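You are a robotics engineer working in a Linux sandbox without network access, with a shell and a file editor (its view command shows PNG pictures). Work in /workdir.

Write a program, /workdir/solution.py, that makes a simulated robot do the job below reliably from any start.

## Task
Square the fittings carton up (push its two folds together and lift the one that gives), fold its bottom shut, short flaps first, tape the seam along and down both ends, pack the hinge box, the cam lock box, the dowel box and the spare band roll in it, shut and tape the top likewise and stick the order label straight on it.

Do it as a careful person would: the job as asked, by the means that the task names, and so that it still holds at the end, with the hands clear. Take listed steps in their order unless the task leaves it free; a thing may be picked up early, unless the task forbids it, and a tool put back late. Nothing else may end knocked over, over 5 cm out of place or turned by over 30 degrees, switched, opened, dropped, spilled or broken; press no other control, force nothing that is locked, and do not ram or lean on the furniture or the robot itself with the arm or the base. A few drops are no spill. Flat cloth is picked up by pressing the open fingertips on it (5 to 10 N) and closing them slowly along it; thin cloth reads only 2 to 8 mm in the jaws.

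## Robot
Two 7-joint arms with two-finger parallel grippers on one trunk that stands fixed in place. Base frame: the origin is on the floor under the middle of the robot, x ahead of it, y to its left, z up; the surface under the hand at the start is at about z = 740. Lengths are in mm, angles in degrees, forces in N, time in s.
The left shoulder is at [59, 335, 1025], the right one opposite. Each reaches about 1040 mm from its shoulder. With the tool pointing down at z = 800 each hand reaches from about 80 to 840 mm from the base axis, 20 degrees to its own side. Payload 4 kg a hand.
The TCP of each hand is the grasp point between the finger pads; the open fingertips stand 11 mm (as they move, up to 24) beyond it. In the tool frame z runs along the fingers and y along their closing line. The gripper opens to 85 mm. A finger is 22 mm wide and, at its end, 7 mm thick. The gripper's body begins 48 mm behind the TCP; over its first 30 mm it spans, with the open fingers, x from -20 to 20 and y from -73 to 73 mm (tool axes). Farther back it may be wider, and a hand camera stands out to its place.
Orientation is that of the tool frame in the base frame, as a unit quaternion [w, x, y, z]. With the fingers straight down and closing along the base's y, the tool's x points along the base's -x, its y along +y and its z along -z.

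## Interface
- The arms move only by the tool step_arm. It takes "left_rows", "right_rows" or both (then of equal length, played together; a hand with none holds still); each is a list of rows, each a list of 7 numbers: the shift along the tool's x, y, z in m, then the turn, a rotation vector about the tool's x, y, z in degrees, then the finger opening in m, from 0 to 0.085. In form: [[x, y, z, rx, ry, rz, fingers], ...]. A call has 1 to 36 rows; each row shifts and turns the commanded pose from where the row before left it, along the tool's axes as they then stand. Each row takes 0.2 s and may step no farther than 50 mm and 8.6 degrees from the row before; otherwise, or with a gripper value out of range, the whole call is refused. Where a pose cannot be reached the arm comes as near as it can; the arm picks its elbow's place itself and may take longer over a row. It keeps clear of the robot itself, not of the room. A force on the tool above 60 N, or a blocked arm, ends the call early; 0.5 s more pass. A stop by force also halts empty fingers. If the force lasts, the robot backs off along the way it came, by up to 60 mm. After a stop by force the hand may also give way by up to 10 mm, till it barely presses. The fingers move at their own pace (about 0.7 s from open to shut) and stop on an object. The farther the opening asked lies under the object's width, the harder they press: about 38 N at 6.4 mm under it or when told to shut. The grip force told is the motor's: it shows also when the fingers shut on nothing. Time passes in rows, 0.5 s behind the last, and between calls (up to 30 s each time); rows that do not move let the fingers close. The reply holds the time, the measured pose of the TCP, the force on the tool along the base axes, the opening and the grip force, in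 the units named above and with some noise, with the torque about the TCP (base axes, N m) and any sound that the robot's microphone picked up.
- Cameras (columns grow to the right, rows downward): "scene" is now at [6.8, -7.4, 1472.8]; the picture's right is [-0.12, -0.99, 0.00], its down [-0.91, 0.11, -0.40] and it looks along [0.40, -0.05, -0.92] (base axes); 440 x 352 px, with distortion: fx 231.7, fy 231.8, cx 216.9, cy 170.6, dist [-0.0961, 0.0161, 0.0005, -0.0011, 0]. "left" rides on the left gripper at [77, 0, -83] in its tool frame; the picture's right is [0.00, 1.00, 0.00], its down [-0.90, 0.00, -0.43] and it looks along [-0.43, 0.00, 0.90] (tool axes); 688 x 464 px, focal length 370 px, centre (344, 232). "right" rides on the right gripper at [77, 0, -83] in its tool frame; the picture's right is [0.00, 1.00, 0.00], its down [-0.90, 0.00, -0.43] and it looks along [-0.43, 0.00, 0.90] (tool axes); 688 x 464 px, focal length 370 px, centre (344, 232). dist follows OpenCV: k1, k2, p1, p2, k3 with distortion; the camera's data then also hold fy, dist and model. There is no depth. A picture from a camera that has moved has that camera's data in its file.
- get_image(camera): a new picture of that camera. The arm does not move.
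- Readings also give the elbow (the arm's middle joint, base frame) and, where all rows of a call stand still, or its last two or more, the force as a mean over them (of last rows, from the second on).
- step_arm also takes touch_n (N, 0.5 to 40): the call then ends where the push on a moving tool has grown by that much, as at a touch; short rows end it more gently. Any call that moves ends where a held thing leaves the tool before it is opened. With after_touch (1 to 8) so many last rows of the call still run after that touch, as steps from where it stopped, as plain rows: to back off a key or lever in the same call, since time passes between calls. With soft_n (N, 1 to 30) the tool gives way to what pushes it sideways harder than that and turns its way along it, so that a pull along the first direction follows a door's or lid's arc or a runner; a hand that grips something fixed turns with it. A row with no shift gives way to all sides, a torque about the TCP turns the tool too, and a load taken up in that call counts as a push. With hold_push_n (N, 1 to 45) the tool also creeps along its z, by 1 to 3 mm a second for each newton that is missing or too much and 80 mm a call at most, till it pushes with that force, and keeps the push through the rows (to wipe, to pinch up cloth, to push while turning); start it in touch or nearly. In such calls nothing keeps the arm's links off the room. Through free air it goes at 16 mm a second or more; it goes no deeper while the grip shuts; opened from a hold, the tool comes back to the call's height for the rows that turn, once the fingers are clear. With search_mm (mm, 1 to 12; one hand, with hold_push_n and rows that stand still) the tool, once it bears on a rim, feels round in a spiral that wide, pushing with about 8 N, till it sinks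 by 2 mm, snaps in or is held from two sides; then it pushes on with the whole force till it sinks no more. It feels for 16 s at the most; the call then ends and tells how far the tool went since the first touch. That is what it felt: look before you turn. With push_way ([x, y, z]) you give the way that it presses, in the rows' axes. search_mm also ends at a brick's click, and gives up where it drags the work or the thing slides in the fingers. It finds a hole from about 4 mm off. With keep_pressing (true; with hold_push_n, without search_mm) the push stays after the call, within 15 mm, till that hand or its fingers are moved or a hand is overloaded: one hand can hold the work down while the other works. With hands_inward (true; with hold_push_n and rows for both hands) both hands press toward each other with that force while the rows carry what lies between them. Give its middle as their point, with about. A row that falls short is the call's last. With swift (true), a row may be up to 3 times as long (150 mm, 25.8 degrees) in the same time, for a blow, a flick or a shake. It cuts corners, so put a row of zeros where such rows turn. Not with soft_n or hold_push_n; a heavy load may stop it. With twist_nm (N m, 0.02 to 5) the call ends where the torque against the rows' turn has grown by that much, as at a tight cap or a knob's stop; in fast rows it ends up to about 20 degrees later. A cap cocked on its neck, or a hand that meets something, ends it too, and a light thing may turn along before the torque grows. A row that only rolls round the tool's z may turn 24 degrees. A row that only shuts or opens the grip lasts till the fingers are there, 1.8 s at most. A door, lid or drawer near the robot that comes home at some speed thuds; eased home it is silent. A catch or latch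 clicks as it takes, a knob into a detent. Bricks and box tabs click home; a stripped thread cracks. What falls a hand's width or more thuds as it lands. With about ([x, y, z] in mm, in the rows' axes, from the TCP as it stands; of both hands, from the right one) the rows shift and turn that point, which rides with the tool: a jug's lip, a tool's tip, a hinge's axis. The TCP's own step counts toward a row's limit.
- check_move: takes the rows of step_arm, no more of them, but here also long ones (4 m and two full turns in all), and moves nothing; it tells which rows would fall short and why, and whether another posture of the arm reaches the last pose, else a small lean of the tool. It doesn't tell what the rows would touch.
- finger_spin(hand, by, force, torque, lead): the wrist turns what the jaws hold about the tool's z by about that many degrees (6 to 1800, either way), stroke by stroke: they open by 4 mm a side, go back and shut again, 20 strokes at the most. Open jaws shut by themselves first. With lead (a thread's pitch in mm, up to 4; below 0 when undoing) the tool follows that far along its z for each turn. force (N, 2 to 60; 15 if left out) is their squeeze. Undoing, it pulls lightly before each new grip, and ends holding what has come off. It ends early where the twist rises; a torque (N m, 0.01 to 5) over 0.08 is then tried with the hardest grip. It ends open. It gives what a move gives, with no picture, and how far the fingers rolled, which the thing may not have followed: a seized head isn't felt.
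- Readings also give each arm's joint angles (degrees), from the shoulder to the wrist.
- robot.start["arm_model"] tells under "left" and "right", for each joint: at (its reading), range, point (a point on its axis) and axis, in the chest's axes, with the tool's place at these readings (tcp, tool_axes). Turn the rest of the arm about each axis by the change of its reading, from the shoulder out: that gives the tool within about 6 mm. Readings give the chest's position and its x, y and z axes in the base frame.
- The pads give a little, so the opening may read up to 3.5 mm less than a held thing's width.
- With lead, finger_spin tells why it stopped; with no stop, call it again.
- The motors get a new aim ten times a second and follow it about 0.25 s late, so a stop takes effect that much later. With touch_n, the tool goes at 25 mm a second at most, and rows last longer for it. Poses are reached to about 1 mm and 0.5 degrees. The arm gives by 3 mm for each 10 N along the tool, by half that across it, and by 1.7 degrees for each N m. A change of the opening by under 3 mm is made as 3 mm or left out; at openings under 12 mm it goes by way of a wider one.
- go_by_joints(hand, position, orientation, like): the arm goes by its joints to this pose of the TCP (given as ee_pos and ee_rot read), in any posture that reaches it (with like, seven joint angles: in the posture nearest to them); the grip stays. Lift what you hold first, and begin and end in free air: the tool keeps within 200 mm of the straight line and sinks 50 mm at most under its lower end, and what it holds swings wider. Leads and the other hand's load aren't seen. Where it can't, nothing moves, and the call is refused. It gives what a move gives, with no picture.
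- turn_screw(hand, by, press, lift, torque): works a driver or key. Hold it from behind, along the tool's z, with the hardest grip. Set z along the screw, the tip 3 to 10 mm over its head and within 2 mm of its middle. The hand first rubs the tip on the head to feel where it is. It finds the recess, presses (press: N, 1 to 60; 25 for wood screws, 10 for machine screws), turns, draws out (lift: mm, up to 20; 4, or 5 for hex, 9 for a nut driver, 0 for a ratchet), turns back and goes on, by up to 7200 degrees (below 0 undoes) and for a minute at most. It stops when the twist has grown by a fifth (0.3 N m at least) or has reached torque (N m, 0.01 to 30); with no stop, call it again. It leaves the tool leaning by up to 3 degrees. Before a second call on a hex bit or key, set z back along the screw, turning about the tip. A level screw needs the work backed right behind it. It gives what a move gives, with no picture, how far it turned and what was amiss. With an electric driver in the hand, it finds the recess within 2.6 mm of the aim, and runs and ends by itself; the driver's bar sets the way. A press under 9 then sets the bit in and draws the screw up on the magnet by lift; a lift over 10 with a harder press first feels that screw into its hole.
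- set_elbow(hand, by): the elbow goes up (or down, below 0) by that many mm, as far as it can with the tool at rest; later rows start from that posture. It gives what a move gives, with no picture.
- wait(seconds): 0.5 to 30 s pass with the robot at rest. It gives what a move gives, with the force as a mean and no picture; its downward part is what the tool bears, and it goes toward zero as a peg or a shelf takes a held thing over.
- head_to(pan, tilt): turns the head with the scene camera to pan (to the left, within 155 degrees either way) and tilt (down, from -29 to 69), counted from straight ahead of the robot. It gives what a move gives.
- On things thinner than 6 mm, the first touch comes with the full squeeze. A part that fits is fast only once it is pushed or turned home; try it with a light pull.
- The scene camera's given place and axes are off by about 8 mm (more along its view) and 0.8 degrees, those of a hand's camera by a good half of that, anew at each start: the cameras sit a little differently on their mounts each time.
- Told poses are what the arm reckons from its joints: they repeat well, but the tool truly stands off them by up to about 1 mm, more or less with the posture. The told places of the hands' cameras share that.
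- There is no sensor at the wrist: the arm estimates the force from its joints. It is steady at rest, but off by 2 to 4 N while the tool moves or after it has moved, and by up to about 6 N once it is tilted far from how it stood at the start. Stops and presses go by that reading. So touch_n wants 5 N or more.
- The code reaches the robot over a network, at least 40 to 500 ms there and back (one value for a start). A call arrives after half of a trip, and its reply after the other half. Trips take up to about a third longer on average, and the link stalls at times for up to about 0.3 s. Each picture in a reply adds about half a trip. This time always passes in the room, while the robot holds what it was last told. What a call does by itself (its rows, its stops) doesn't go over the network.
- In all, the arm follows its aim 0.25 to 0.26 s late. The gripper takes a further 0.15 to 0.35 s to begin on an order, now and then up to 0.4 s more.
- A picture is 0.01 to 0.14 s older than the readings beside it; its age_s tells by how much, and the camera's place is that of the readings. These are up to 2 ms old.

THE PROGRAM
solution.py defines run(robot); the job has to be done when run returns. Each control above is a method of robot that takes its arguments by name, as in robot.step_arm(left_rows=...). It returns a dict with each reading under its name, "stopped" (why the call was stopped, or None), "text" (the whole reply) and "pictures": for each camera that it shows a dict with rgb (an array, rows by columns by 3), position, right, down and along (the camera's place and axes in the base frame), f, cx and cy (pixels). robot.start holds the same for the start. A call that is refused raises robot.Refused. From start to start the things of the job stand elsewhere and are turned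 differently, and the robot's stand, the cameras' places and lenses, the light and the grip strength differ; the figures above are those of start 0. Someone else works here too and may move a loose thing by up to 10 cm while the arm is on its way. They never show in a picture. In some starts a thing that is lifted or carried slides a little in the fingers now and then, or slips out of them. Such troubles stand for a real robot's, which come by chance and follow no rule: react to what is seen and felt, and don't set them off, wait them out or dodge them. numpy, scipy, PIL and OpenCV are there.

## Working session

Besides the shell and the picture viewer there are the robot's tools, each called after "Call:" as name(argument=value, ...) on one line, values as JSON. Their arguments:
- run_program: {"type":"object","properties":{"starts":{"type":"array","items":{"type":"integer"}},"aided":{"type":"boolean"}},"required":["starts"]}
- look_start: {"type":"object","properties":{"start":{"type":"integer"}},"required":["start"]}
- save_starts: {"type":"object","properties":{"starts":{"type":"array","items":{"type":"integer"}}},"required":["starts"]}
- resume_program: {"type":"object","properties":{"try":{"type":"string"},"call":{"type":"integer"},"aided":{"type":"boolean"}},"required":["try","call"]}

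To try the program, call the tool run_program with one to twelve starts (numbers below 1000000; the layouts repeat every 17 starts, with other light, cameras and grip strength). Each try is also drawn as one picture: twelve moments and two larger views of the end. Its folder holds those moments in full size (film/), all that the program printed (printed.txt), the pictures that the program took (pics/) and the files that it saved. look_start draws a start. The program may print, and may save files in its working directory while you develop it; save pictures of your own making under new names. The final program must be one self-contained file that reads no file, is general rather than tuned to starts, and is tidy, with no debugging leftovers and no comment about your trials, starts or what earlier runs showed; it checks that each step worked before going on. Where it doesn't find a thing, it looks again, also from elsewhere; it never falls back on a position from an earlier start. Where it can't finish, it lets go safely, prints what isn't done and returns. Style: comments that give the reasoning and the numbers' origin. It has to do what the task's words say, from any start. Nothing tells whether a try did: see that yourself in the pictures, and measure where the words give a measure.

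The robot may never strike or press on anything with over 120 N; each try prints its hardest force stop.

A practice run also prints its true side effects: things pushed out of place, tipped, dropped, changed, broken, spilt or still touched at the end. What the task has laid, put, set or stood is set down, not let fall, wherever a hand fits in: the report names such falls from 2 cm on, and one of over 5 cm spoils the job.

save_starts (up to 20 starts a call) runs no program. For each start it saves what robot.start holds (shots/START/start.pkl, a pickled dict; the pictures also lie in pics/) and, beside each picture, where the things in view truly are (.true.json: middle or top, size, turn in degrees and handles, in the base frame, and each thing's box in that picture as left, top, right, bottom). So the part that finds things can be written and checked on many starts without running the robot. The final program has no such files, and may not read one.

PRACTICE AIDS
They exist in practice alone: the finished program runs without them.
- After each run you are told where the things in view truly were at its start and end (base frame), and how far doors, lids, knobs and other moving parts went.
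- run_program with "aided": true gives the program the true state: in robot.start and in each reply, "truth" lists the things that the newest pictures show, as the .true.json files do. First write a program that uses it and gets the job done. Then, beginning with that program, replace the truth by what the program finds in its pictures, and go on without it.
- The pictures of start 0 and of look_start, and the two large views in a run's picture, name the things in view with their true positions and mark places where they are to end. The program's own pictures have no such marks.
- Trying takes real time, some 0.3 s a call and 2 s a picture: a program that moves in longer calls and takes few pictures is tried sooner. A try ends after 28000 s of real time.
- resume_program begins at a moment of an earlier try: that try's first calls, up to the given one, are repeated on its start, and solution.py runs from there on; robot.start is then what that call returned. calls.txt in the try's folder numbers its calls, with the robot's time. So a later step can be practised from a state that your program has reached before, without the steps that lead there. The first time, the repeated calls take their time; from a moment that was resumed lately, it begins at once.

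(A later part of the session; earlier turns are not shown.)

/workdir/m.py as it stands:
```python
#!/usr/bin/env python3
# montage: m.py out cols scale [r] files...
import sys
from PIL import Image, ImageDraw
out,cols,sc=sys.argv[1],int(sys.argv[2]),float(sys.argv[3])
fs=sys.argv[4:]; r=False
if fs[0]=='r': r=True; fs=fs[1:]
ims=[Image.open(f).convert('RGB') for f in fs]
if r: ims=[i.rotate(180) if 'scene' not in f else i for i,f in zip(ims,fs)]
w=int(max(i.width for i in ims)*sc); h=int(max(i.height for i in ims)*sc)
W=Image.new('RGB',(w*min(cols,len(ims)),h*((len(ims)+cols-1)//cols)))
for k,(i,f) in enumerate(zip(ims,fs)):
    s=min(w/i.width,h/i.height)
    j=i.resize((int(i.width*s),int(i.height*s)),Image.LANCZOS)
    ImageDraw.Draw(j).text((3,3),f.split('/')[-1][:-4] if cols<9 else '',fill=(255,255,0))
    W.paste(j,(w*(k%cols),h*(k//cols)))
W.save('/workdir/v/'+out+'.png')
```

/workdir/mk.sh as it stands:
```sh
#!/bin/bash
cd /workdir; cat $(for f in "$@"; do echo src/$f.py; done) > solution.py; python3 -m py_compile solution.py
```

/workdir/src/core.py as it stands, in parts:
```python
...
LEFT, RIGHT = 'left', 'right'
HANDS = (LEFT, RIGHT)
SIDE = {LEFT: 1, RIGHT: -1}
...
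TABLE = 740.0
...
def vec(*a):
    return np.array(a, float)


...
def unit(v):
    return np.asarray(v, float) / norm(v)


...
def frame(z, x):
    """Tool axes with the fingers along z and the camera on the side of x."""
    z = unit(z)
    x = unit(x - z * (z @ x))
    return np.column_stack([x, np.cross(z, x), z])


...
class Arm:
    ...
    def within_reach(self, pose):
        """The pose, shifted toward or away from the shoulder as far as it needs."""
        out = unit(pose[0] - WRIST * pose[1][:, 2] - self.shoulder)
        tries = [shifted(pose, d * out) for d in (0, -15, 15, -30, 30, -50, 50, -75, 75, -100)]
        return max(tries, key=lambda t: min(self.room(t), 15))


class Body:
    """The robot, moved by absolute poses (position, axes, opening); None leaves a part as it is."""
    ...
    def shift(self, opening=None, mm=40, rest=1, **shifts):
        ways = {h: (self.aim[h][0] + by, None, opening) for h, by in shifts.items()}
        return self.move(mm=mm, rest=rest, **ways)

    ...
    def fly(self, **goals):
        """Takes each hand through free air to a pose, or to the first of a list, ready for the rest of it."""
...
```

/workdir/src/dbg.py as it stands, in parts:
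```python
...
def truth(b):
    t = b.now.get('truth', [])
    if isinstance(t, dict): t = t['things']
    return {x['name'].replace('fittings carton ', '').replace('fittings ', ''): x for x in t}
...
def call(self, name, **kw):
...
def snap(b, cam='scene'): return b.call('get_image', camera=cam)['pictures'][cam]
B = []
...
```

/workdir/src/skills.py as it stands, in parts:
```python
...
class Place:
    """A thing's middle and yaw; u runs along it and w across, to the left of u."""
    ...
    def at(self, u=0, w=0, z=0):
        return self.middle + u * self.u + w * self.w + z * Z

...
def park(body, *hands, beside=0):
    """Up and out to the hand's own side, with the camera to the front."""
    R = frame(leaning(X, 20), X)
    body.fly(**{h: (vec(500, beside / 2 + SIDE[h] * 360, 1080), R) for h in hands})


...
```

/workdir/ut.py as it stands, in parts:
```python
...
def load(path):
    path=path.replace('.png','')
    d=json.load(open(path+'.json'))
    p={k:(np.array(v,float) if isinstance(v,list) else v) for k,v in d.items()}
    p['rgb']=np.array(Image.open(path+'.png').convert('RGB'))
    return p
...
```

```bash
cd /workdir; ls runs/042_start10 runs/042_start10/pics | head -60; grep -E "tape_seam|heard|rip|snap" runs/042_start10/log.txt | sed 's/ *#.*//' | cut -c1-200 | head -40; echo; grep -E "tape_seam" runs/031_start10/log.txt runs/030_start10/log.txt | sed 's/ *#.*//' | cut -c1-220
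```

```text
runs/042_start10:
calls.txt
film
film.png
log.txt
pics
printed.txt
solution.py

runs/042_start10/pics:
206_right.json
206_right.png
208_right.json
208_right.png
210_right.json
210_right.png
249_right.json
249_right.png
251_right.json
251_right.png
253_right.json
253_right.png
48 tape_seam:581 r[759 23 1062] e[0 0 -0] F[1 -1 -4] g22/29 | 595,155,790 y-15 t90 W 90 . 90 B 89 89 90 . T 90 90 90 90
49 tape_seam:582 r[743 26 989] e[-0 0 0] F[2 -1 -3] g22/29 | 595,155,790 y-15 t90 W 90 . 90 B 89 89 90 . T 90 90 90 90
50 tape_seam:584 r[717 32 990] e[3 -3 1] F[6 -2 -4] g22/28 | 595,155,790 y-15 t90 W 90 . 90 B 89 89 90 . T 90 90 90 90  rip
   RAW 001], [-0.0002, -0.0001, 1.0]] / head pan, tilt: [-0.1, 58.0] / heard: rip
51 tape_seam:585 r[643 53 1037] e[0 -1 7] F[4 -1 8] g22/28 | 595,155,790 y-15 t90 W 90 . 90 B 89 89 90 . T 90 90 90 90  rip, rip, rip
   RAW 001], [-0.0005, -0.0001, 1.0]] / head pan, tilt: [-0.1, 58.0] / heard: rip, rip, rip
52 tape_seam:589 l[498 100 899] e[-0 -0 0] F[-1 -3 2] g56/0 | 595,155,790 y-15 t90 W 90 . 90 B 89 89 90 . T 90 90 90 90 STOP stopped in row 3 (left hand): the held thing left the tool; the commanded p
53 tape_seam:589 l[498 100 899] e[-0 -0 0] F[-1 -3 2] g56/0 r[643 53 1036] e[1 -0 6] F[3 -0 6] g22/29 | 595,155,790 y-15 t90 W 90 . 90 B 89 89 90 . T 90 90 90 90
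54 tape_seam:590 l[524 198 898] e[-1 1 -0] F[-1 -1 1] g56/0 | 595,155,790 y-15 t90 W 90 . 90 B 89 89 90 . T 90 90 90 90
55 tape_seam:591 l[596 158 895] e[-0 0 0] F[-1 -1 -1] g60/0 | 595,155,790 y-15 t90 W 90 90 . B 89 89 90 . T 90 90 90 90
56 tape_seam:592 l[593 144 870] e[1 0 0] F[-0 1 -1] g60/0 | 595,155,790 y-15 t90 W 90 90 . B 89 89 90 . T 90 90 90 90
57 tape_seam:593 l[593 143 860] e[1 -0 10] F[-2 3 15] g61/4 | 595,155,790 y-15 t90 W 90 90 . B 89 89 90 . T 90 90 90 90
58 tape_seam:594 r[476 98 1028] e[2 -1 5] F[2 -1 8] g22/28 | 595,155,790 y-15 t90 W 90 90 . B 89 89 90 . T 90 90 90 90  rip, rip, rip, rip, rip
   RAW 001], [-0.0004, -0.0001, 1.0]] / head pan, tilt: [-0.1, 58.0] / heard: rip, rip, rip, rip, rip
59 tape_seam:594 r[363 128 997] e[0 -0 2] F[3 -2 3] g22/29 | 595,155,790 y-15 t90 W 90 90 . B 89 89 90 . T 90 90 90 90  rip, rip, rip
   RAW .0, 0.0], [-0.0004, 0.0, 1.0]] / head pan, tilt: [-0.1, 58.0] / heard: rip, rip, rip
60 tape_seam:595 r[348 132 944] e[-3 0 -1] F[-3 1 -3] g22/29 | 595,155,790 y-15 t90 W 90 90 . B 89 89 90 . T 90 90 90 90  rip, snap, rip
   RAW .0, 0.0], [-0.0004, 0.0, 1.0]] / head pan, tilt: [-0.1, 58.0] / heard: rip, snap, rip
61 tape_seam:597 r[377 125 964] e[-2 0 -1] F[-1 0 -4] g22/29 | 595,155,790 y-15 t90 W 90 90 . B 89 89 90 . T 90 90 90 90  snap
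   RAW .0, 0.0], [-0.0004, 0.0, 1.0]] / head pan, tilt: [-0.1, 58.0] / heard: snap
62 tape_seam:599 r[371 126 971] e[-0 0 -1] F[3 -1 -4] g22/29 | 595,155,790 y-15 t90 W 90 90 . B 89 89 90 . T 90 90 90 90
63 tape_seam:600 r[396 119 1082] e[-1 -1 -0] F[3 -1 -4] g22/29 | 595,155,790 y-15 t90 W 90 90 . B 89 89 90 . T 90 90 90 90
64 tape_seam:601 l[593 144 888] e[1 0 -1] F[-1 1 -2] g60/0 | 595,155,790 y-15 t90 W 90 90 90 B . 89 90 . T 90 90 90 90 STOP stopped in row 4 (left hand): the held thing left the tool; the commanded po
65 tape_seam:601 l[592 144 890] e[-0 0 -0] F[-1 0 -2] g60/0 r[396 120 1082] e[-0 1 0] F[2 -1 -4] g22/29 | 595,155,790 y-15 t90 W 90 90 90 B . 89 90 . T 90 90 90 90

runs/031_start10/log.txt:75 tape_seam:578 r[758 23 1137] e[-1 0 1] F[0 -0 -5] g22 | 554,1,864 y-15 t90 I575,76,906 W 90 . 89 B 90 . 90 90 T 0 . 2 0
runs/031_start10/log.txt:77 tape_seam:579 r[744 26 1046] e[0 -1 -0] F[1 -1 -4] g22 | 554,1,864 y-15 t90 I575,76,906 W 90 . 89 B 90 . 90 90 T 0 . 2 0
runs/031_start10/log.txt:78 tape_seam:581 r[717 32 1047] e[3 -3 0] F[6 -2 -4] g22 | 554,1,864 y-15 t90 I575,76,906 W 90 . 89 B 90 . 90 90 T 0 . 2 0
runs/031_start10/log.txt:79 tape_seam:582 r[656 50 1109] e[-1 0 4] F[3 -2 3] g22 | 554,1,864 y-15 t90 I575,76,906 W 90 . 90 B 90 . 90 90 T 0 . 2 0  rip, rip, rip, rip
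runs/031_start10/log.txt:80 tape_seam:582 r[641 54 1109] e[-1 0 4] F[3 -1 3] g22 | 554,1,864 y-15 t90 I575,76,906 W 90 . 90 B 90 . 90 90 T 0 . 2 0
runs/031_start10/log.txt:81 tape_seam:586 l[499 100 974] e[1 -1 1] F[-0 1 0] g56 | 555,2,864 y-15 t90 I575,76,906 W 90 . 90 B 90 . 90 90 T 0 . 2 0 STOP stopped in row 3 (left hand): the held thing left the tool; the comm
runs/031_start10/log.txt:82 tape_seam:586 l[498 101 972] e[-1 0 -1] F[0 1 -0] g56 r[642 54 1108] e[0 0 4] F[2 -1 2] g22 | 555,2,864 y-15 t90 I575,76,906 W 90 . 90 B 90 . 90 90 T 0 . 1 0
runs/031_start10/log.txt:83 tape_seam:587 l[524 197 973] e[-0 0 -0] F[2 0 -0] g56 | 555,2,864 y-15 t90 I575,76,906 W 90 . 90 B 90 . 90 90 T 0 . 1 0
runs/031_start10/log.txt:84 tape_seam:588 l[596 157 969] e[0 -1 -0] F[-2 1 -2] g60 | 555,2,864 y-15 t90 I575,76,906 W 90 . 90 B 90 . 90 90 T 0 . 1 0
runs/031_start10/log.txt:85 tape_seam:589 l[592 144 944] e[0 0 -1] F[-0 -0 -1] g60 | 555,2,864 y-15 t90 I575,76,906 W 90 . 90 B 90 . 90 90 T 0 . 1 0
runs/031_start10/log.txt:86 tape_seam:590 l[592 143 935] e[-0 -0 11] F[-2 4 20] g53 | 554,1,864 y-15 t90 I574,75,906 W 90 . 90 B 90 . 90 90 T 0 . 2 0
runs/031_start10/log.txt:87 tape_seam:591 r[474 99 1101] e[1 0 3] F[2 -1 4] g22 | 555,2,864 y-15 t90 I575,76,906 W 90 . 90 B 90 . 90 90 T 0 . 1 0  rip, rip, rip, rip, rip
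runs/031_start10/log.txt:88 tape_seam:591 r[362 129 1070] e[-1 0 1] F[2 0 4] g22 | 555,2,864 y-15 t90 I575,76,906 W 90 . 90 B 90 . 90 90 T 0 . 1 0  rip, rip, rip
runs/031_start10/log.txt:89 tape_seam:592 r[349 133 1005] e[-2 1 -1] F[-2 0 -4] g22 | 555,2,864 y-15 t90 I575,76,906 W 90 . 90 B 90 . 90 90 T 0 . 1 0
runs/031_start10/log.txt:90 tape_seam:594 r[376 125 1027] e[-3 1 0] F[-4 1 -2] g22 | 555,2,864 y-15 t90 I575,76,906 W 90 . 90 B 90 . 90 90 T 0 . 1 0  snap
runs/031_start10/log.txt:91 tape_seam:596 r[370 127 1037] e[-1 0 -1] F[1 -1 -5] g22 | 555,2,864 y-15 t90 I575,76,906 W 90 . 90 B 90 . 90 90 T 0 . 1 0
runs/031_start10/log.txt:92 tape_seam:597 r[396 120 1156] e[-1 0 -1] F[1 0 -4] g22 | 555,2,864 y-15 t90 I575,76,906 W 90 . 90 B 90 . 90 90 T 0 . 1 0
runs/031_start10/log.txt:93 tape_seam:598 l[592 144 963] e[0 0 -1] F[-1 -0 -1] g60 | 555,3,864 y-15 t90 I574,77,906 W 90 . 90 B 90 . 90 90 T 0 . 1 0 STOP stopped in row 4 (left hand): the held thing left the tool; the co
runs/031_start10/log.txt:94 tape_seam:598 l[592 144 964] e[0 0 0] F[-2 -0 -0] g60 r[397 120 1156] e[-0 0 0] F[1 0 -4] g22 | 555,3,864 y-15 t90 I574,77,906 W 90 . 90 B 90 . 90 90 T 0 . 1 0
runs/030_start10/log.txt:68 tape_seam:519 r[759 22 1135] e[1 -0 -2] F[1 -1 -4] g22 | 553,4,864 y-15 t90 I573,79,906 W 89 . 90 B 90 . 90 90 T 0 . 1 0
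runs/030_start10/log.txt:69 tape_seam:520 r[745 26 1045] e[1 -0 -1] F[1 -0 -4] g22 | 553,4,864 y-15 t90 I573,79,906 W 89 . 90 B 90 . 90 90 T 0 . 1 0
runs/030_start10/log.txt:70 tape_seam:522 r[718 32 1046] e[4 -3 -1] F[7 -1 -4] g22 | 553,4,864 y-15 t90 I573,79,906 W 89 . 90 B 90 . 90 90 T 0 . 1 0
runs/030_start10/log.txt:71 tape_seam:523 r[658 49 1109] e[0 -1 5] F[2 -1 7] g22 | 553,4,864 y-15 t90 I573,78,906 W 89 . 90 B 90 . 90 90 T 0 . 1 0  rip, rip, rip
runs/030_start10/log.txt:72 tape_seam:523 r[643 53 1109] e[0 -0 5] F[2 -1 8] g22 | 553,4,864 y-15 t90 I573,78,906 W 89 . 90 B 90 . 90 90 T 0 . 1 0  rip
runs/030_start10/log.txt:73 tape_seam:527 l[499 100 973] e[0 -0 0] F[-0 -1 -0] g56 | 553,4,864 y-15 t90 I573,79,906 W 89 . 90 B 90 . 90 90 T 0 . 1 0 STOP stopped in row 3 (left hand): the held thing left the tool; the co
runs/030_start10/log.txt:74 tape_seam:527 l[499 100 973] e[0 -0 0] F[-0 -1 -0] g56 r[642 53 1109] e[-0 -0 5] F[1 0 5] g22 | 553,4,864 y-15 t90 I573,78,906 W 89 . 90 B 90 . 90 90 T 0 . 1 0
runs/030_start10/log.txt:75 tape_seam:528 l[524 197 974] e[-0 -0 1] F[-2 0 -1] g56 | 553,4,864 y-15 t90 I573,78,906 W 89 . 90 B 90 . 90 90 T 0 . 1 0
runs/030_start10/log.txt:76 tape_seam:529 l[596 158 969] e[0 0 -0] F[-2 0 -1] g60 | 553,4,864 y-15 t90 I573,78,906 W 89 . 90 B 90 . 90 90 T 0 . 1 0
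runs/030_start10/log.txt:77 tape_seam:530 l[592 144 945] e[-0 0 0] F[-1 2 -0] g60 | 553,4,864 y-15 t90 I573,78,906 W 89 . 90 B 90 . 90 90 T 0 . 1 0
runs/030_start10/log.txt:78 tape_seam:531 l[592 143 934] e[0 -1 10] F[-3 2 15] g61 | 553,4,864 y-15 t90 I573,78,906 W 89 . 90 B 90 . 90 90 T 0 . 1 0
runs/030_start10/log.txt:79 tape_seam:532 r[474 98 1101] e[1 -1 4] F[3 0 6] g22 | 552,4,864 y-15 t90 I573,78,906 W 89 . 90 B 90 . 90 90 T 0 . 1 0  rip, rip, rip, rip, rip
runs/030_start10/log.txt:80 tape_seam:532 r[363 128 1071] e[-0 -0 1] F[3 1 2] g22 | 552,4,864 y-15 t90 I573,78,906 W 89 . 90 B 90 . 90 90 T 0 . 1 0  rip, rip, rip
runs/030_start10/log.txt:81 tape_seam:533 r[348 132 1005] e[-3 1 -2] F[-2 -0 -3] g22 | 553,4,864 y-15 t90 I573,78,906 W 89 . 90 B 90 . 90 90 T 0 . 1 0  rip, rip
runs/030_start10/log.txt:82 tape_seam:535 r[375 125 1027] e[-4 1 -0] F[-5 0 -2] g22 | 553,4,864 y-15 t90 I573,78,906 W 89 . 90 B 90 . 90 90 T 0 . 1 0  snap
runs/030_start10/log.txt:83 tape_seam:537 r[371 126 1037] e[-1 -1 -1] F[1 -0 -5] g22 | 553,4,864 y-15 t90 I573,78,906 W 89 . 90 B 90 . 90 90 T 0 . 1 0
runs/030_start10/log.txt:84 tape_seam:538 r[395 119 1156] e[-1 -1 -1] F[1 0 -3] g22 | 553,4,864 y-15 t90 I573,78,906 W 89 . 90 B 90 . 90 90 T 0 . 1 0
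runs/030_start10/log.txt:85 tape_seam:539 l[592 143 965] e[-1 -0 1] F[-2 1 0] g60 | 553,4,864 y-15 t90 I573,78,906 W 89 . 90 B 90 . 90 90 T 0 . 1 0
```

View /workdir/start0/pics/000_scene.png

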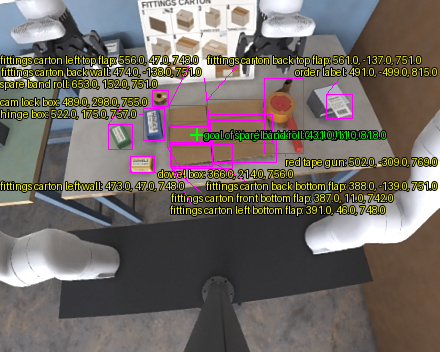

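```bash
cd /workdir; ./m.py a 3 0.75 runs/042_start10/pics/*.png; cat runs/042_start10/printed.txt | tail -20
```

```text
(no output)
```

View /workdir/v/a.png

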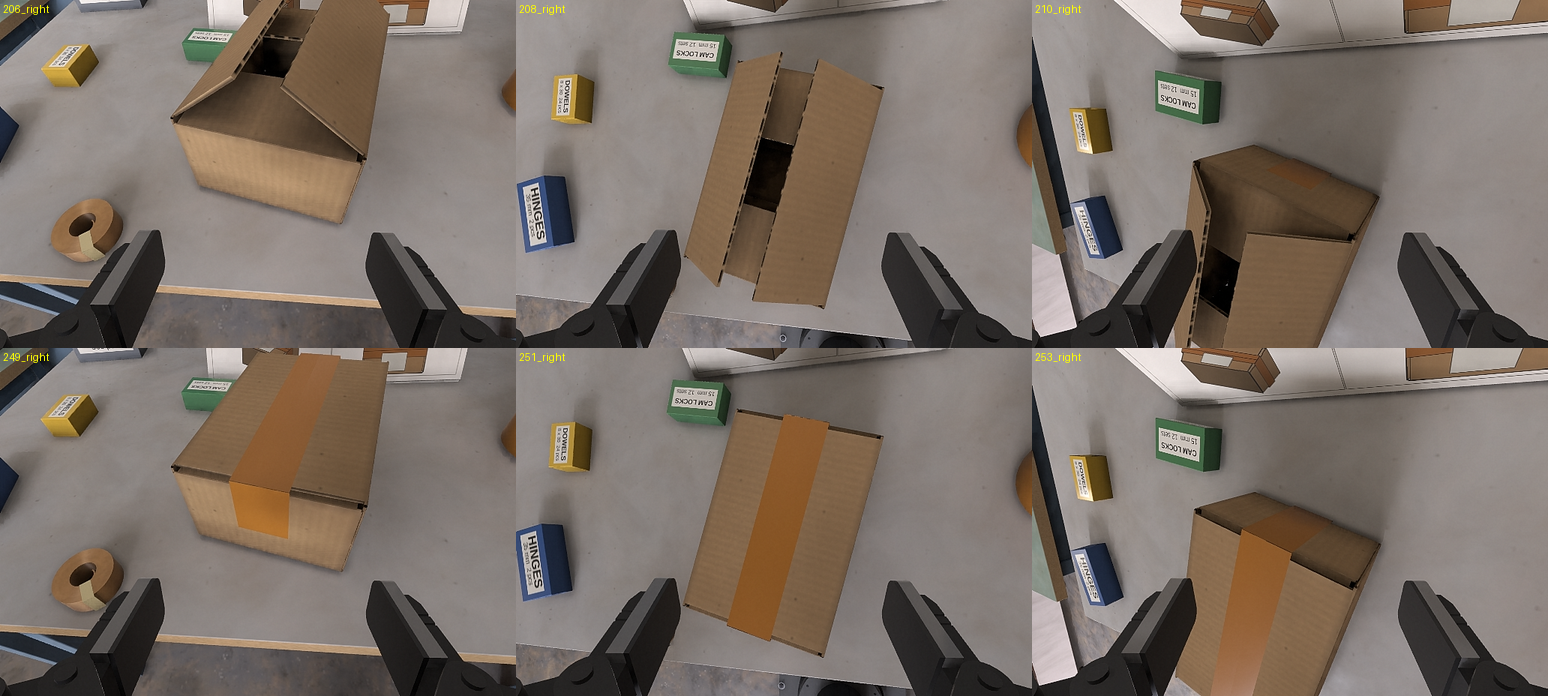

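```bash
cd /workdir; grep -E "^  at" runs/041_start10/log.txt | cut -c1-150 | head -70; echo; grep -E "tape_seam" runs/036_start10/log.txt runs/038_start10/log.txt | sed 's/ *#.*//; s/|.*T [0-9. ]*//' | cut -c1-160 | grep -E "rip|snap"; tail -22 runs/041_start10/solution.py
```

```text
  at u144.9 w0.4 h-50.8 Fu1.3 Fz-4.9 [-0.7  0.1  0.2] g 22.0 
  at u129.7 w0.5 h-50.3 Fu0.6 Fz-3.7 [-0.5  0.1  0.1] g 22.0 
  at u125.0 w0.3 h-50.4 Fu3.4 Fz-3.7 [-0.5  0.1 -0.3] g 22.0 
  at u123.1 w-0.7 h-50.2 Fu5.5 Fz-3.8 [-0.4  0.2 -0.7] g 22.4  rip
  at u122.1 w-0.9 h-39.0 Fu5.7 Fz-3.5 [-0.4  0.3 -0.8] g 22.4  snap, rip
  at u121.8 w-1.4 h-26.1 Fu7.2 Fz-3.9 [-0.7  0.3 -0.7] g 22.4 
  at u121.6 w-1.1 h-15.8 Fu4.7 Fz-4.9 [-0.5  0.1 -0.5] g 22.4  rip
  at u121.6 w-0.7 h-6.0 Fu5.4 Fz-4.7 [-0.7  0.2 -0.5] g 22.4 
  at u120.1 w0.4 h3.1 Fu4.0 Fz-2.7 [-0.6  0.2 -0.2] g 22.4 
  at u117.2 w0.1 h7.1 Fu1.8 Fz-3.8 [-0.6  0.3  0.2] g 22.0 
  at u115.4 w0.5 h14.4 Fu2.1 Fz-3.4 [-0.7  0.4  0.1] g 22.0 
  at u109.8 w0.3 h13.4 Fu1.7 Fz-4.0 [-0.7  0.2  0.1] g 22.0 
  at u104.7 w0.0 h13.6 Fu1.3 Fz-4.0 [-0.7  0.3  0.2] g 22.0 
  at u97.8 w1.3 h12.3 Fu2.3 Fz4.6 [-0.7  0.3  0.3] g 22.0  rip
  at u90.2 w1.1 h12.1 Fu3.3 Fz5.8 [-0.8  0.4  0.3] g 22.0  rip
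  at u80.2 w1.0 h12.3 Fu2.6 Fz4.0 [-0.7  0.2  0.2] g 22.0 
  at u70.1 w0.8 h12.2 Fu2.5 Fz5.2 [-0.6  0.3  0.2] g 22.0  rip
  at u59.4 w1.1 h12.3 Fu3.3 Fz5.0 [-0.8  0.2  0.2] g 22.0 
  at u49.8 w1.5 h12.2 Fu3.2 Fz4.7 [-0.8  0.3  0.3] g 22.0  rip
  at u39.9 w1.6 h12.3 Fu2.9 Fz3.7 [-0.7  0.1  0.3] g 22.0 

runs/036_start10/log.txt:121 tape_seam:581 r[717 32 973] e[3 -3 1] F[8 -1 -3] g22/29 rip
runs/036_start10/log.txt:122 tape_seam:582 r[657 50 1036] e[-1 0 6] F[4 -2 7] g22/28 snap, rip, rip, rip, rip
runs/036_start10/log.txt:130 tape_seam:591 r[475 99 1028] e[1 1 5] F[2 -2 5] g22/29 rip, rip, rip, rip, rip
runs/036_start10/log.txt:131 tape_seam:591 r[362 129 996] e[-1 1 1] F[2 -2 3] g22/29 rip, rip, rip
runs/036_start10/log.txt:133 tape_seam:594 r[376 126 953] e[-3 1 1] F[-3 1 -2] g22/29 snap, rip, snap
    log('==', tag, *[thing(B[0], n) for n in list(GOODS) + ['red tape gun']]); snap(B[0])
def view(b, h, eye, target, up):
    al = unit(target - eye); up = unit(up - al * (up @ al))
    z = .9 * al + .43 * up; R = frame(z, .9 * up - .43 * al)
    b.fly(**{h: (eye - R @ vec(77, 0, -83), R, 85)}); return snap(b, h)
def where(b, box):
    p, R = b.pose(RIGHT); r = p + R @ ROLLER - box.at(z=HALF_HEIGHT); F = b.force(RIGHT)
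    log('  at u%.1f w%.1f h%.1f Fu%.1f Fz%.1f' % (r @ box.u, r @ box.w, r[2], F @ box.u, F[2]), R.T @ b.now['right_wrist_torque'], 'g', b.opening(RIGHT), b.heard); b.heard = ''
def run(robot):
    b = Body(robot); B.append(b); box = Place(577, 81, ON_BOTTOM, -15)
    way = lambda *points: [gun_pose(box, *p) for p in points]
    try:
        low = Place(575, 40, ON_BOTTOM, -90); box = Place(575, 80, ON_BOTTOM, -15); gun = Place(547, -263.5, 777, 0)
        fold_short_flaps(b, low); swing(b, low, box); fold_long_flaps(b, box); park(b, RIGHT); hold_shut(b, box); take_gun(b, gun)
        b.call('head_to', pan=0, tilt=45)
        snap(b, RIGHT)
        b.fly(right=way((160, 40, 0), (145, -50, 0), (118, 8, 0), (40, 8, 0), (-40, 8, 25), (-120, 8, 47), (-145, -50, 30)))
        b.move(right=way((145, -50, 0)), mm=15); where(b, box); snap(b, RIGHT); snap(b)
        for p in ((130, -50), (122, -50), (114, -50), (114, -38), (114, -25), (115, -15), (116, -5), (117, 2), (118, 8), (116, 15), (110, 14.5), (105, 14), (98, 8), (90, 8), (80, 8), (70, 8), (60, 8), (50, 8), (40, 8)):
            b.move(right=way((*p, 0)), mm=4); where(b, box)
        snap(b); snap(b, RIGHT)
    except Trouble as e: print('trouble', e); snap(b)
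```

```bash
cd /workdir; ./m.py a 4 0.95 $(for i in 0 1 2 3 4 5 6 7 8 9 10 11 12 13 14 15; do echo shots/$i/pics/000_scene.png; done); python3 - <<'E'
import pickle,numpy as np
for s in range(17):
    d=pickle.load(open(f'/workdir/shots/{s}/start.pkl','rb'))
    p=d['pictures']
    print(s,d['head pan, tilt'],d['left_ee_pos'],d['right_ee_pos'],'f',round(p['scene']['f']),np.round(p['scene']['dist'],3),p['left']['f'],p['right']['f'],p['left']['cx'],p['left'].get('dist'),d['chest position'])
print(p['scene'].keys(),p['left'].keys())
E
```

```text
0 [-6.7, 66.3] [474.8, 264.8, 1073.5] [427.7, -168.7, 1068.3] f 232 [-0.096  0.016  0.    -0.001  0.   ] 370.1 370.1 344.0 None [0.0, 0.0, 1024.9]
1 [5.1, 52.5] [505.5, 475.3, 977.8] [374.6, -36.8, 1070.1] f 250 [-0.096  0.016  0.    -0.001  0.   ] 370.1 370.1 344.0 None [-0.1, 0.0, 1024.8]
2 [1.9, 41.9] [525.5, 538.7, 981.0] [374.7, -28.7, 1028.9] f 242 [-0.096  0.016  0.    -0.001  0.   ] 370.1 370.1 344.0 None [0.0, 0.1, 1025.0]
3 [0.5, 53.9] [492.0, 372.9, 997.5] [458.0, -45.1, 989.4] f 212 [-0.096  0.016  0.    -0.001  0.   ] 370.1 370.1 344.0 None [-0.1, -0.1, 1024.8]
4 [15.0, 44.3] [522.6, 541.2, 991.8] [375.9, -1.7, 1026.6] f 205 [-0.096  0.016  0.    -0.001  0.   ] 370.1 370.1 344.0 None [-0.0, 0.1, 1024.6]
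5 [-2.1, 54.1] [462.4, 284.9, 1024.1] [456.3, -54.9, 1003.4] f 224 [-0.096  0.016  0.    -0.001  0.   ] 370.1 370.1 344.0 None [-0.0, 0.1, 1024.8]
6 [6.1, 49.4] [435.7, 325.4, 1071.1] [376.4, -1.4, 1076.6] f 240 [-0.096  0.016  0.    -0.001  0.   ] 370.1 370.1 344.0 None [-0.1, 0.0, 1024.9]
7 [-0.2, 50.2] [532.7, 396.0, 981.2] [374.2, -34.3, 1010.9] f 229 [-0.096  0.016  0.    -0.001  0.   ] 370.1 370.1 344.0 None [-0.2, 0.1, 1024.8]
8 [-8.8, 54.8] [498.2, 217.6, 1004.7] [514.4, -174.6, 995.1] f 232 [-0.096  0.016  0.    -0.001  0.   ] 370.1 370.1 344.0 None [-0.1, -0.1, 1024.8]
9 [10.0, 48.9] [512.4, 550.5, 976.2] [375.2, -25.5, 1073.4] f 244 [-0.096  0.016  0.    -0.001  0.   ] 370.1 370.1 344.0 None [-0.0, 0.0, 1024.6]
10 [3.5, 52.6] [486.6, 364.2, 1014.6] [450.2, -91.9, 1028.9] f 228 [-0.096  0.016  0.    -0.001  0.   ] 370.1 370.1 344.0 None [-0.1, 0.2, 1024.8]
11 [8.5, 48.1] [484.5, 443.0, 1027.3] [452.7, -80.9, 1055.9] f 236 [-0.096  0.016  0.    -0.001  0.   ] 370.1 370.1 344.0 None [-0.1, -0.2, 1024.7]
12 [1.7, 53.7] [506.2, 362.7, 1051.0] [373.3, -46.0, 1075.5] f 228 [-0.096  0.016  0.    -0.001  0.   ] 370.1 370.1 344.0 None [0.1, 0.2, 1024.8]
13 [-1.3, 51.6] [523.2, 345.7, 1002.0] [456.3, -57.7, 999.8] f 208 [-0.096  0.016  0.    -0.001  0.   ] 370.1 370.1 344.0 None [-0.1, 0.0, 1024.8]
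14 [0.1, 52.6] [555.2, 375.6, 996.5] [447.0, -106.9, 1053.7] f 200 [-0.096  0.016  0.    -0.001  0.   ] 370.1 370.1 344.0 None [-0.0, 0.2, 1024.8]
15 [-6.7, 50.4] [475.2, 263.7, 1009.5] [528.4, -127.9, 978.2] f 225 [-0.096  0.016  0.    -0.001  0.   ] 370.1 370.1 344.0 None [-0.2, 0.0, 1024.7]
16 [0.7, 56.0] [444.3, 313.1, 1052.1] [452.1, -84.7, 1072.6] f 242 [-0.096  0.016  0.    -0.001  0.   ] 370.1 370.1 344.0 None [-0.1, 0.0, 1024.7]
dict_keys(['position', 'right', 'down', 'along', 'f', 'cx', 'cy', 'fy', 'dist', 'model', 'age_s', 'rgb']) dict_keys(['position', 'right', 'down', 'along', 'f', 'cx', 'cy', 'age_s', 'rgb'])
```

View /workdir/v/a.png

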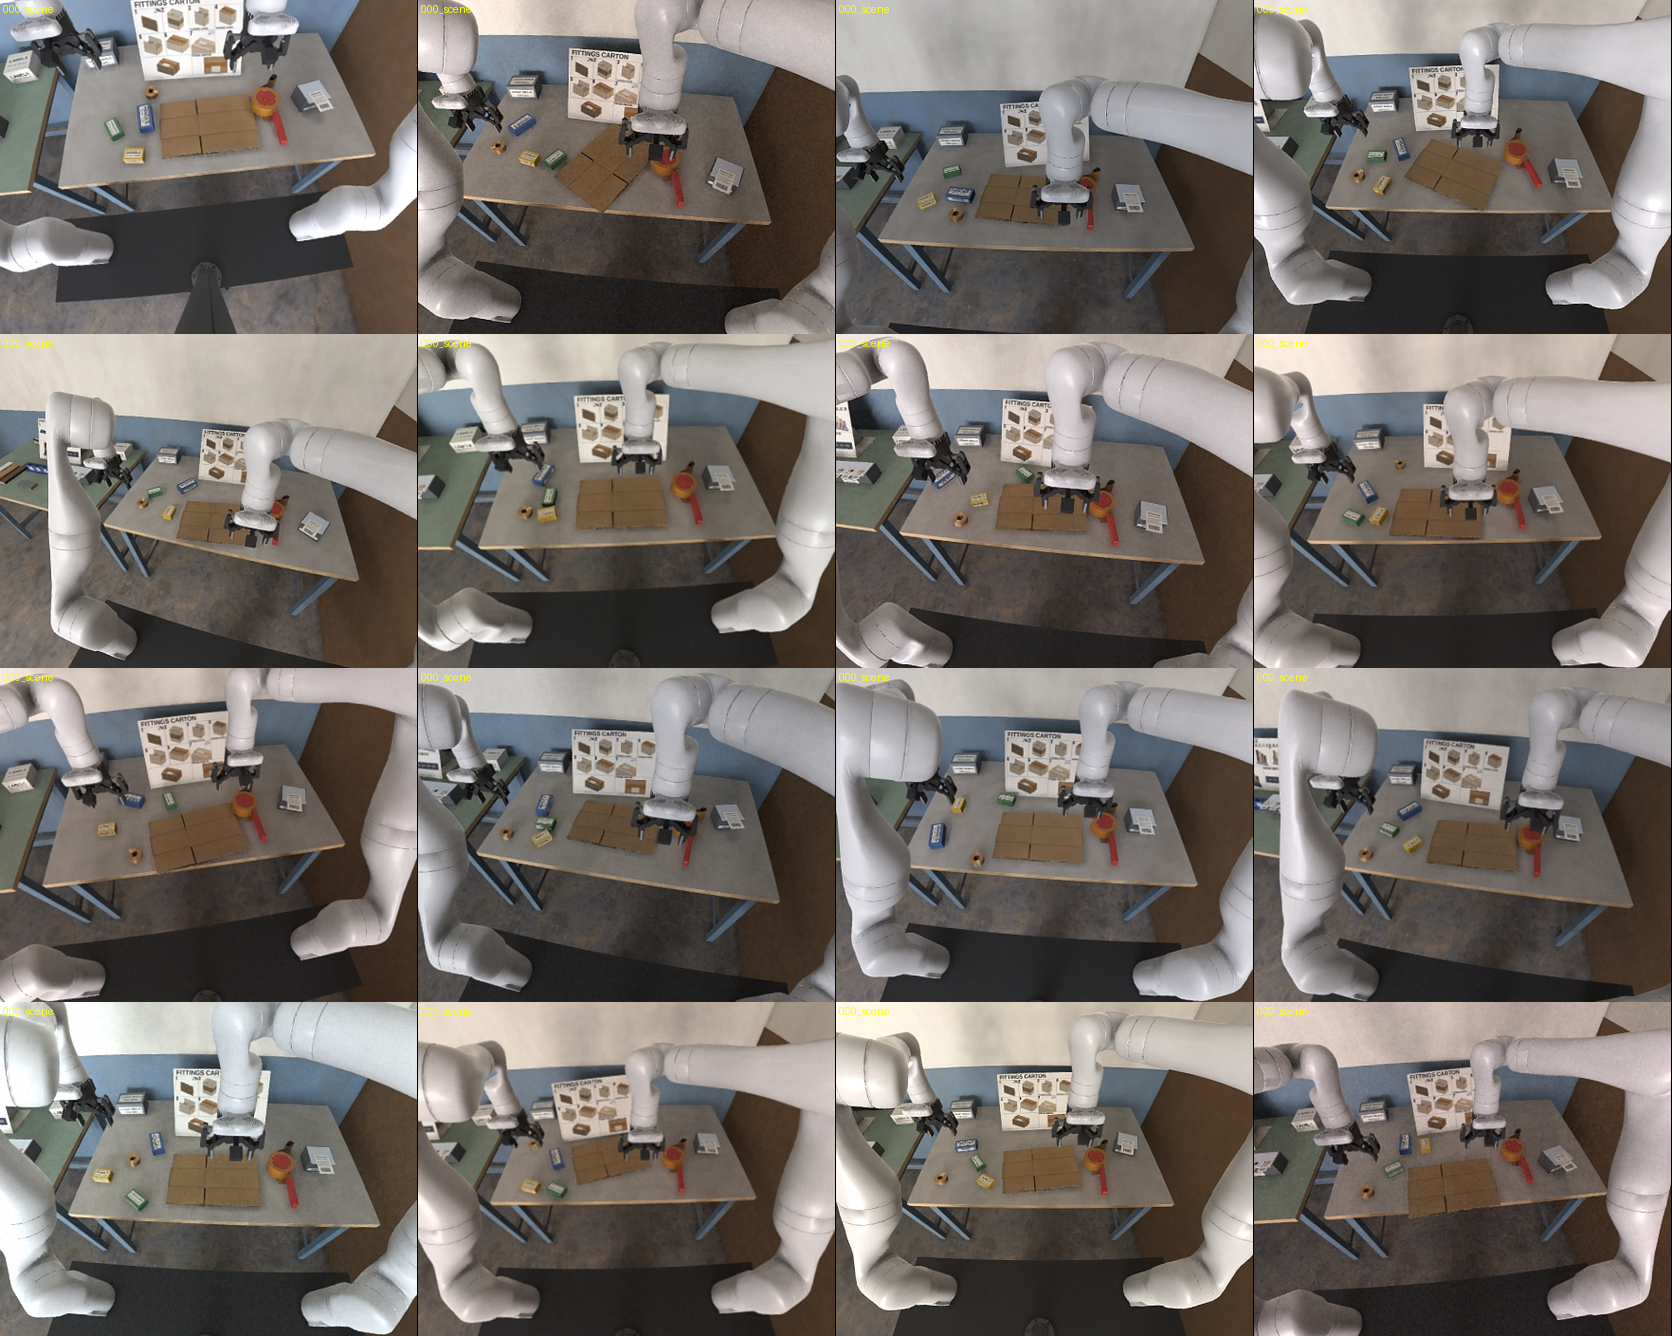

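```bash
cd /workdir
cat > src/e3.py <<'E'
import json
def eye_pose(eye, target, side):
    along = unit(target - eye); up = unit(side - along * (side @ along))
    R = frame(.9 * along + .43 * up, .9 * up - .43 * along)
    return eye - R @ vec(77, 0, -83), R, 85
TR = {}
def shots(b, *cams):
    for c in cams:
        snap(b, c); TR.update(truth(b))
def run(robot):
    b = Body(robot); B.append(b); TR.update(truth(b))
    try:
        b.call('head_to', pan=0, tilt=52)
        b.shift(left=50 * Z, right=50 * Z)
        park(b, LEFT, RIGHT); shots(b, 'scene', LEFT, RIGHT)
        c = TR['carton']; C = Place(*c['centre'], c['yaw']).at(75); C[2] = TABLE
        b.fly(**{h: b.arm[h].within_reach(eye_pose(C + vec(-30, SIDE[h] * 130, 440), C + vec(-30, SIDE[h] * 100, 0), X)) for h in HANDS}); shots(b, LEFT, RIGHT)
        b.fly(**{h: b.arm[h].within_reach(eye_pose(C + vec(-100, SIDE[h] * 260, 380), C + vec(0, SIDE[h] * 60, 0), SIDE[h] * Y)) for h in HANDS}); shots(b, LEFT, RIGHT, 'scene')
    except Trouble as e: print('trouble', e)
    json.dump(TR, open('truth.json', 'w'))
E
./mk.sh core skills plan job0 dbg e3
```

```text
(no output)
```

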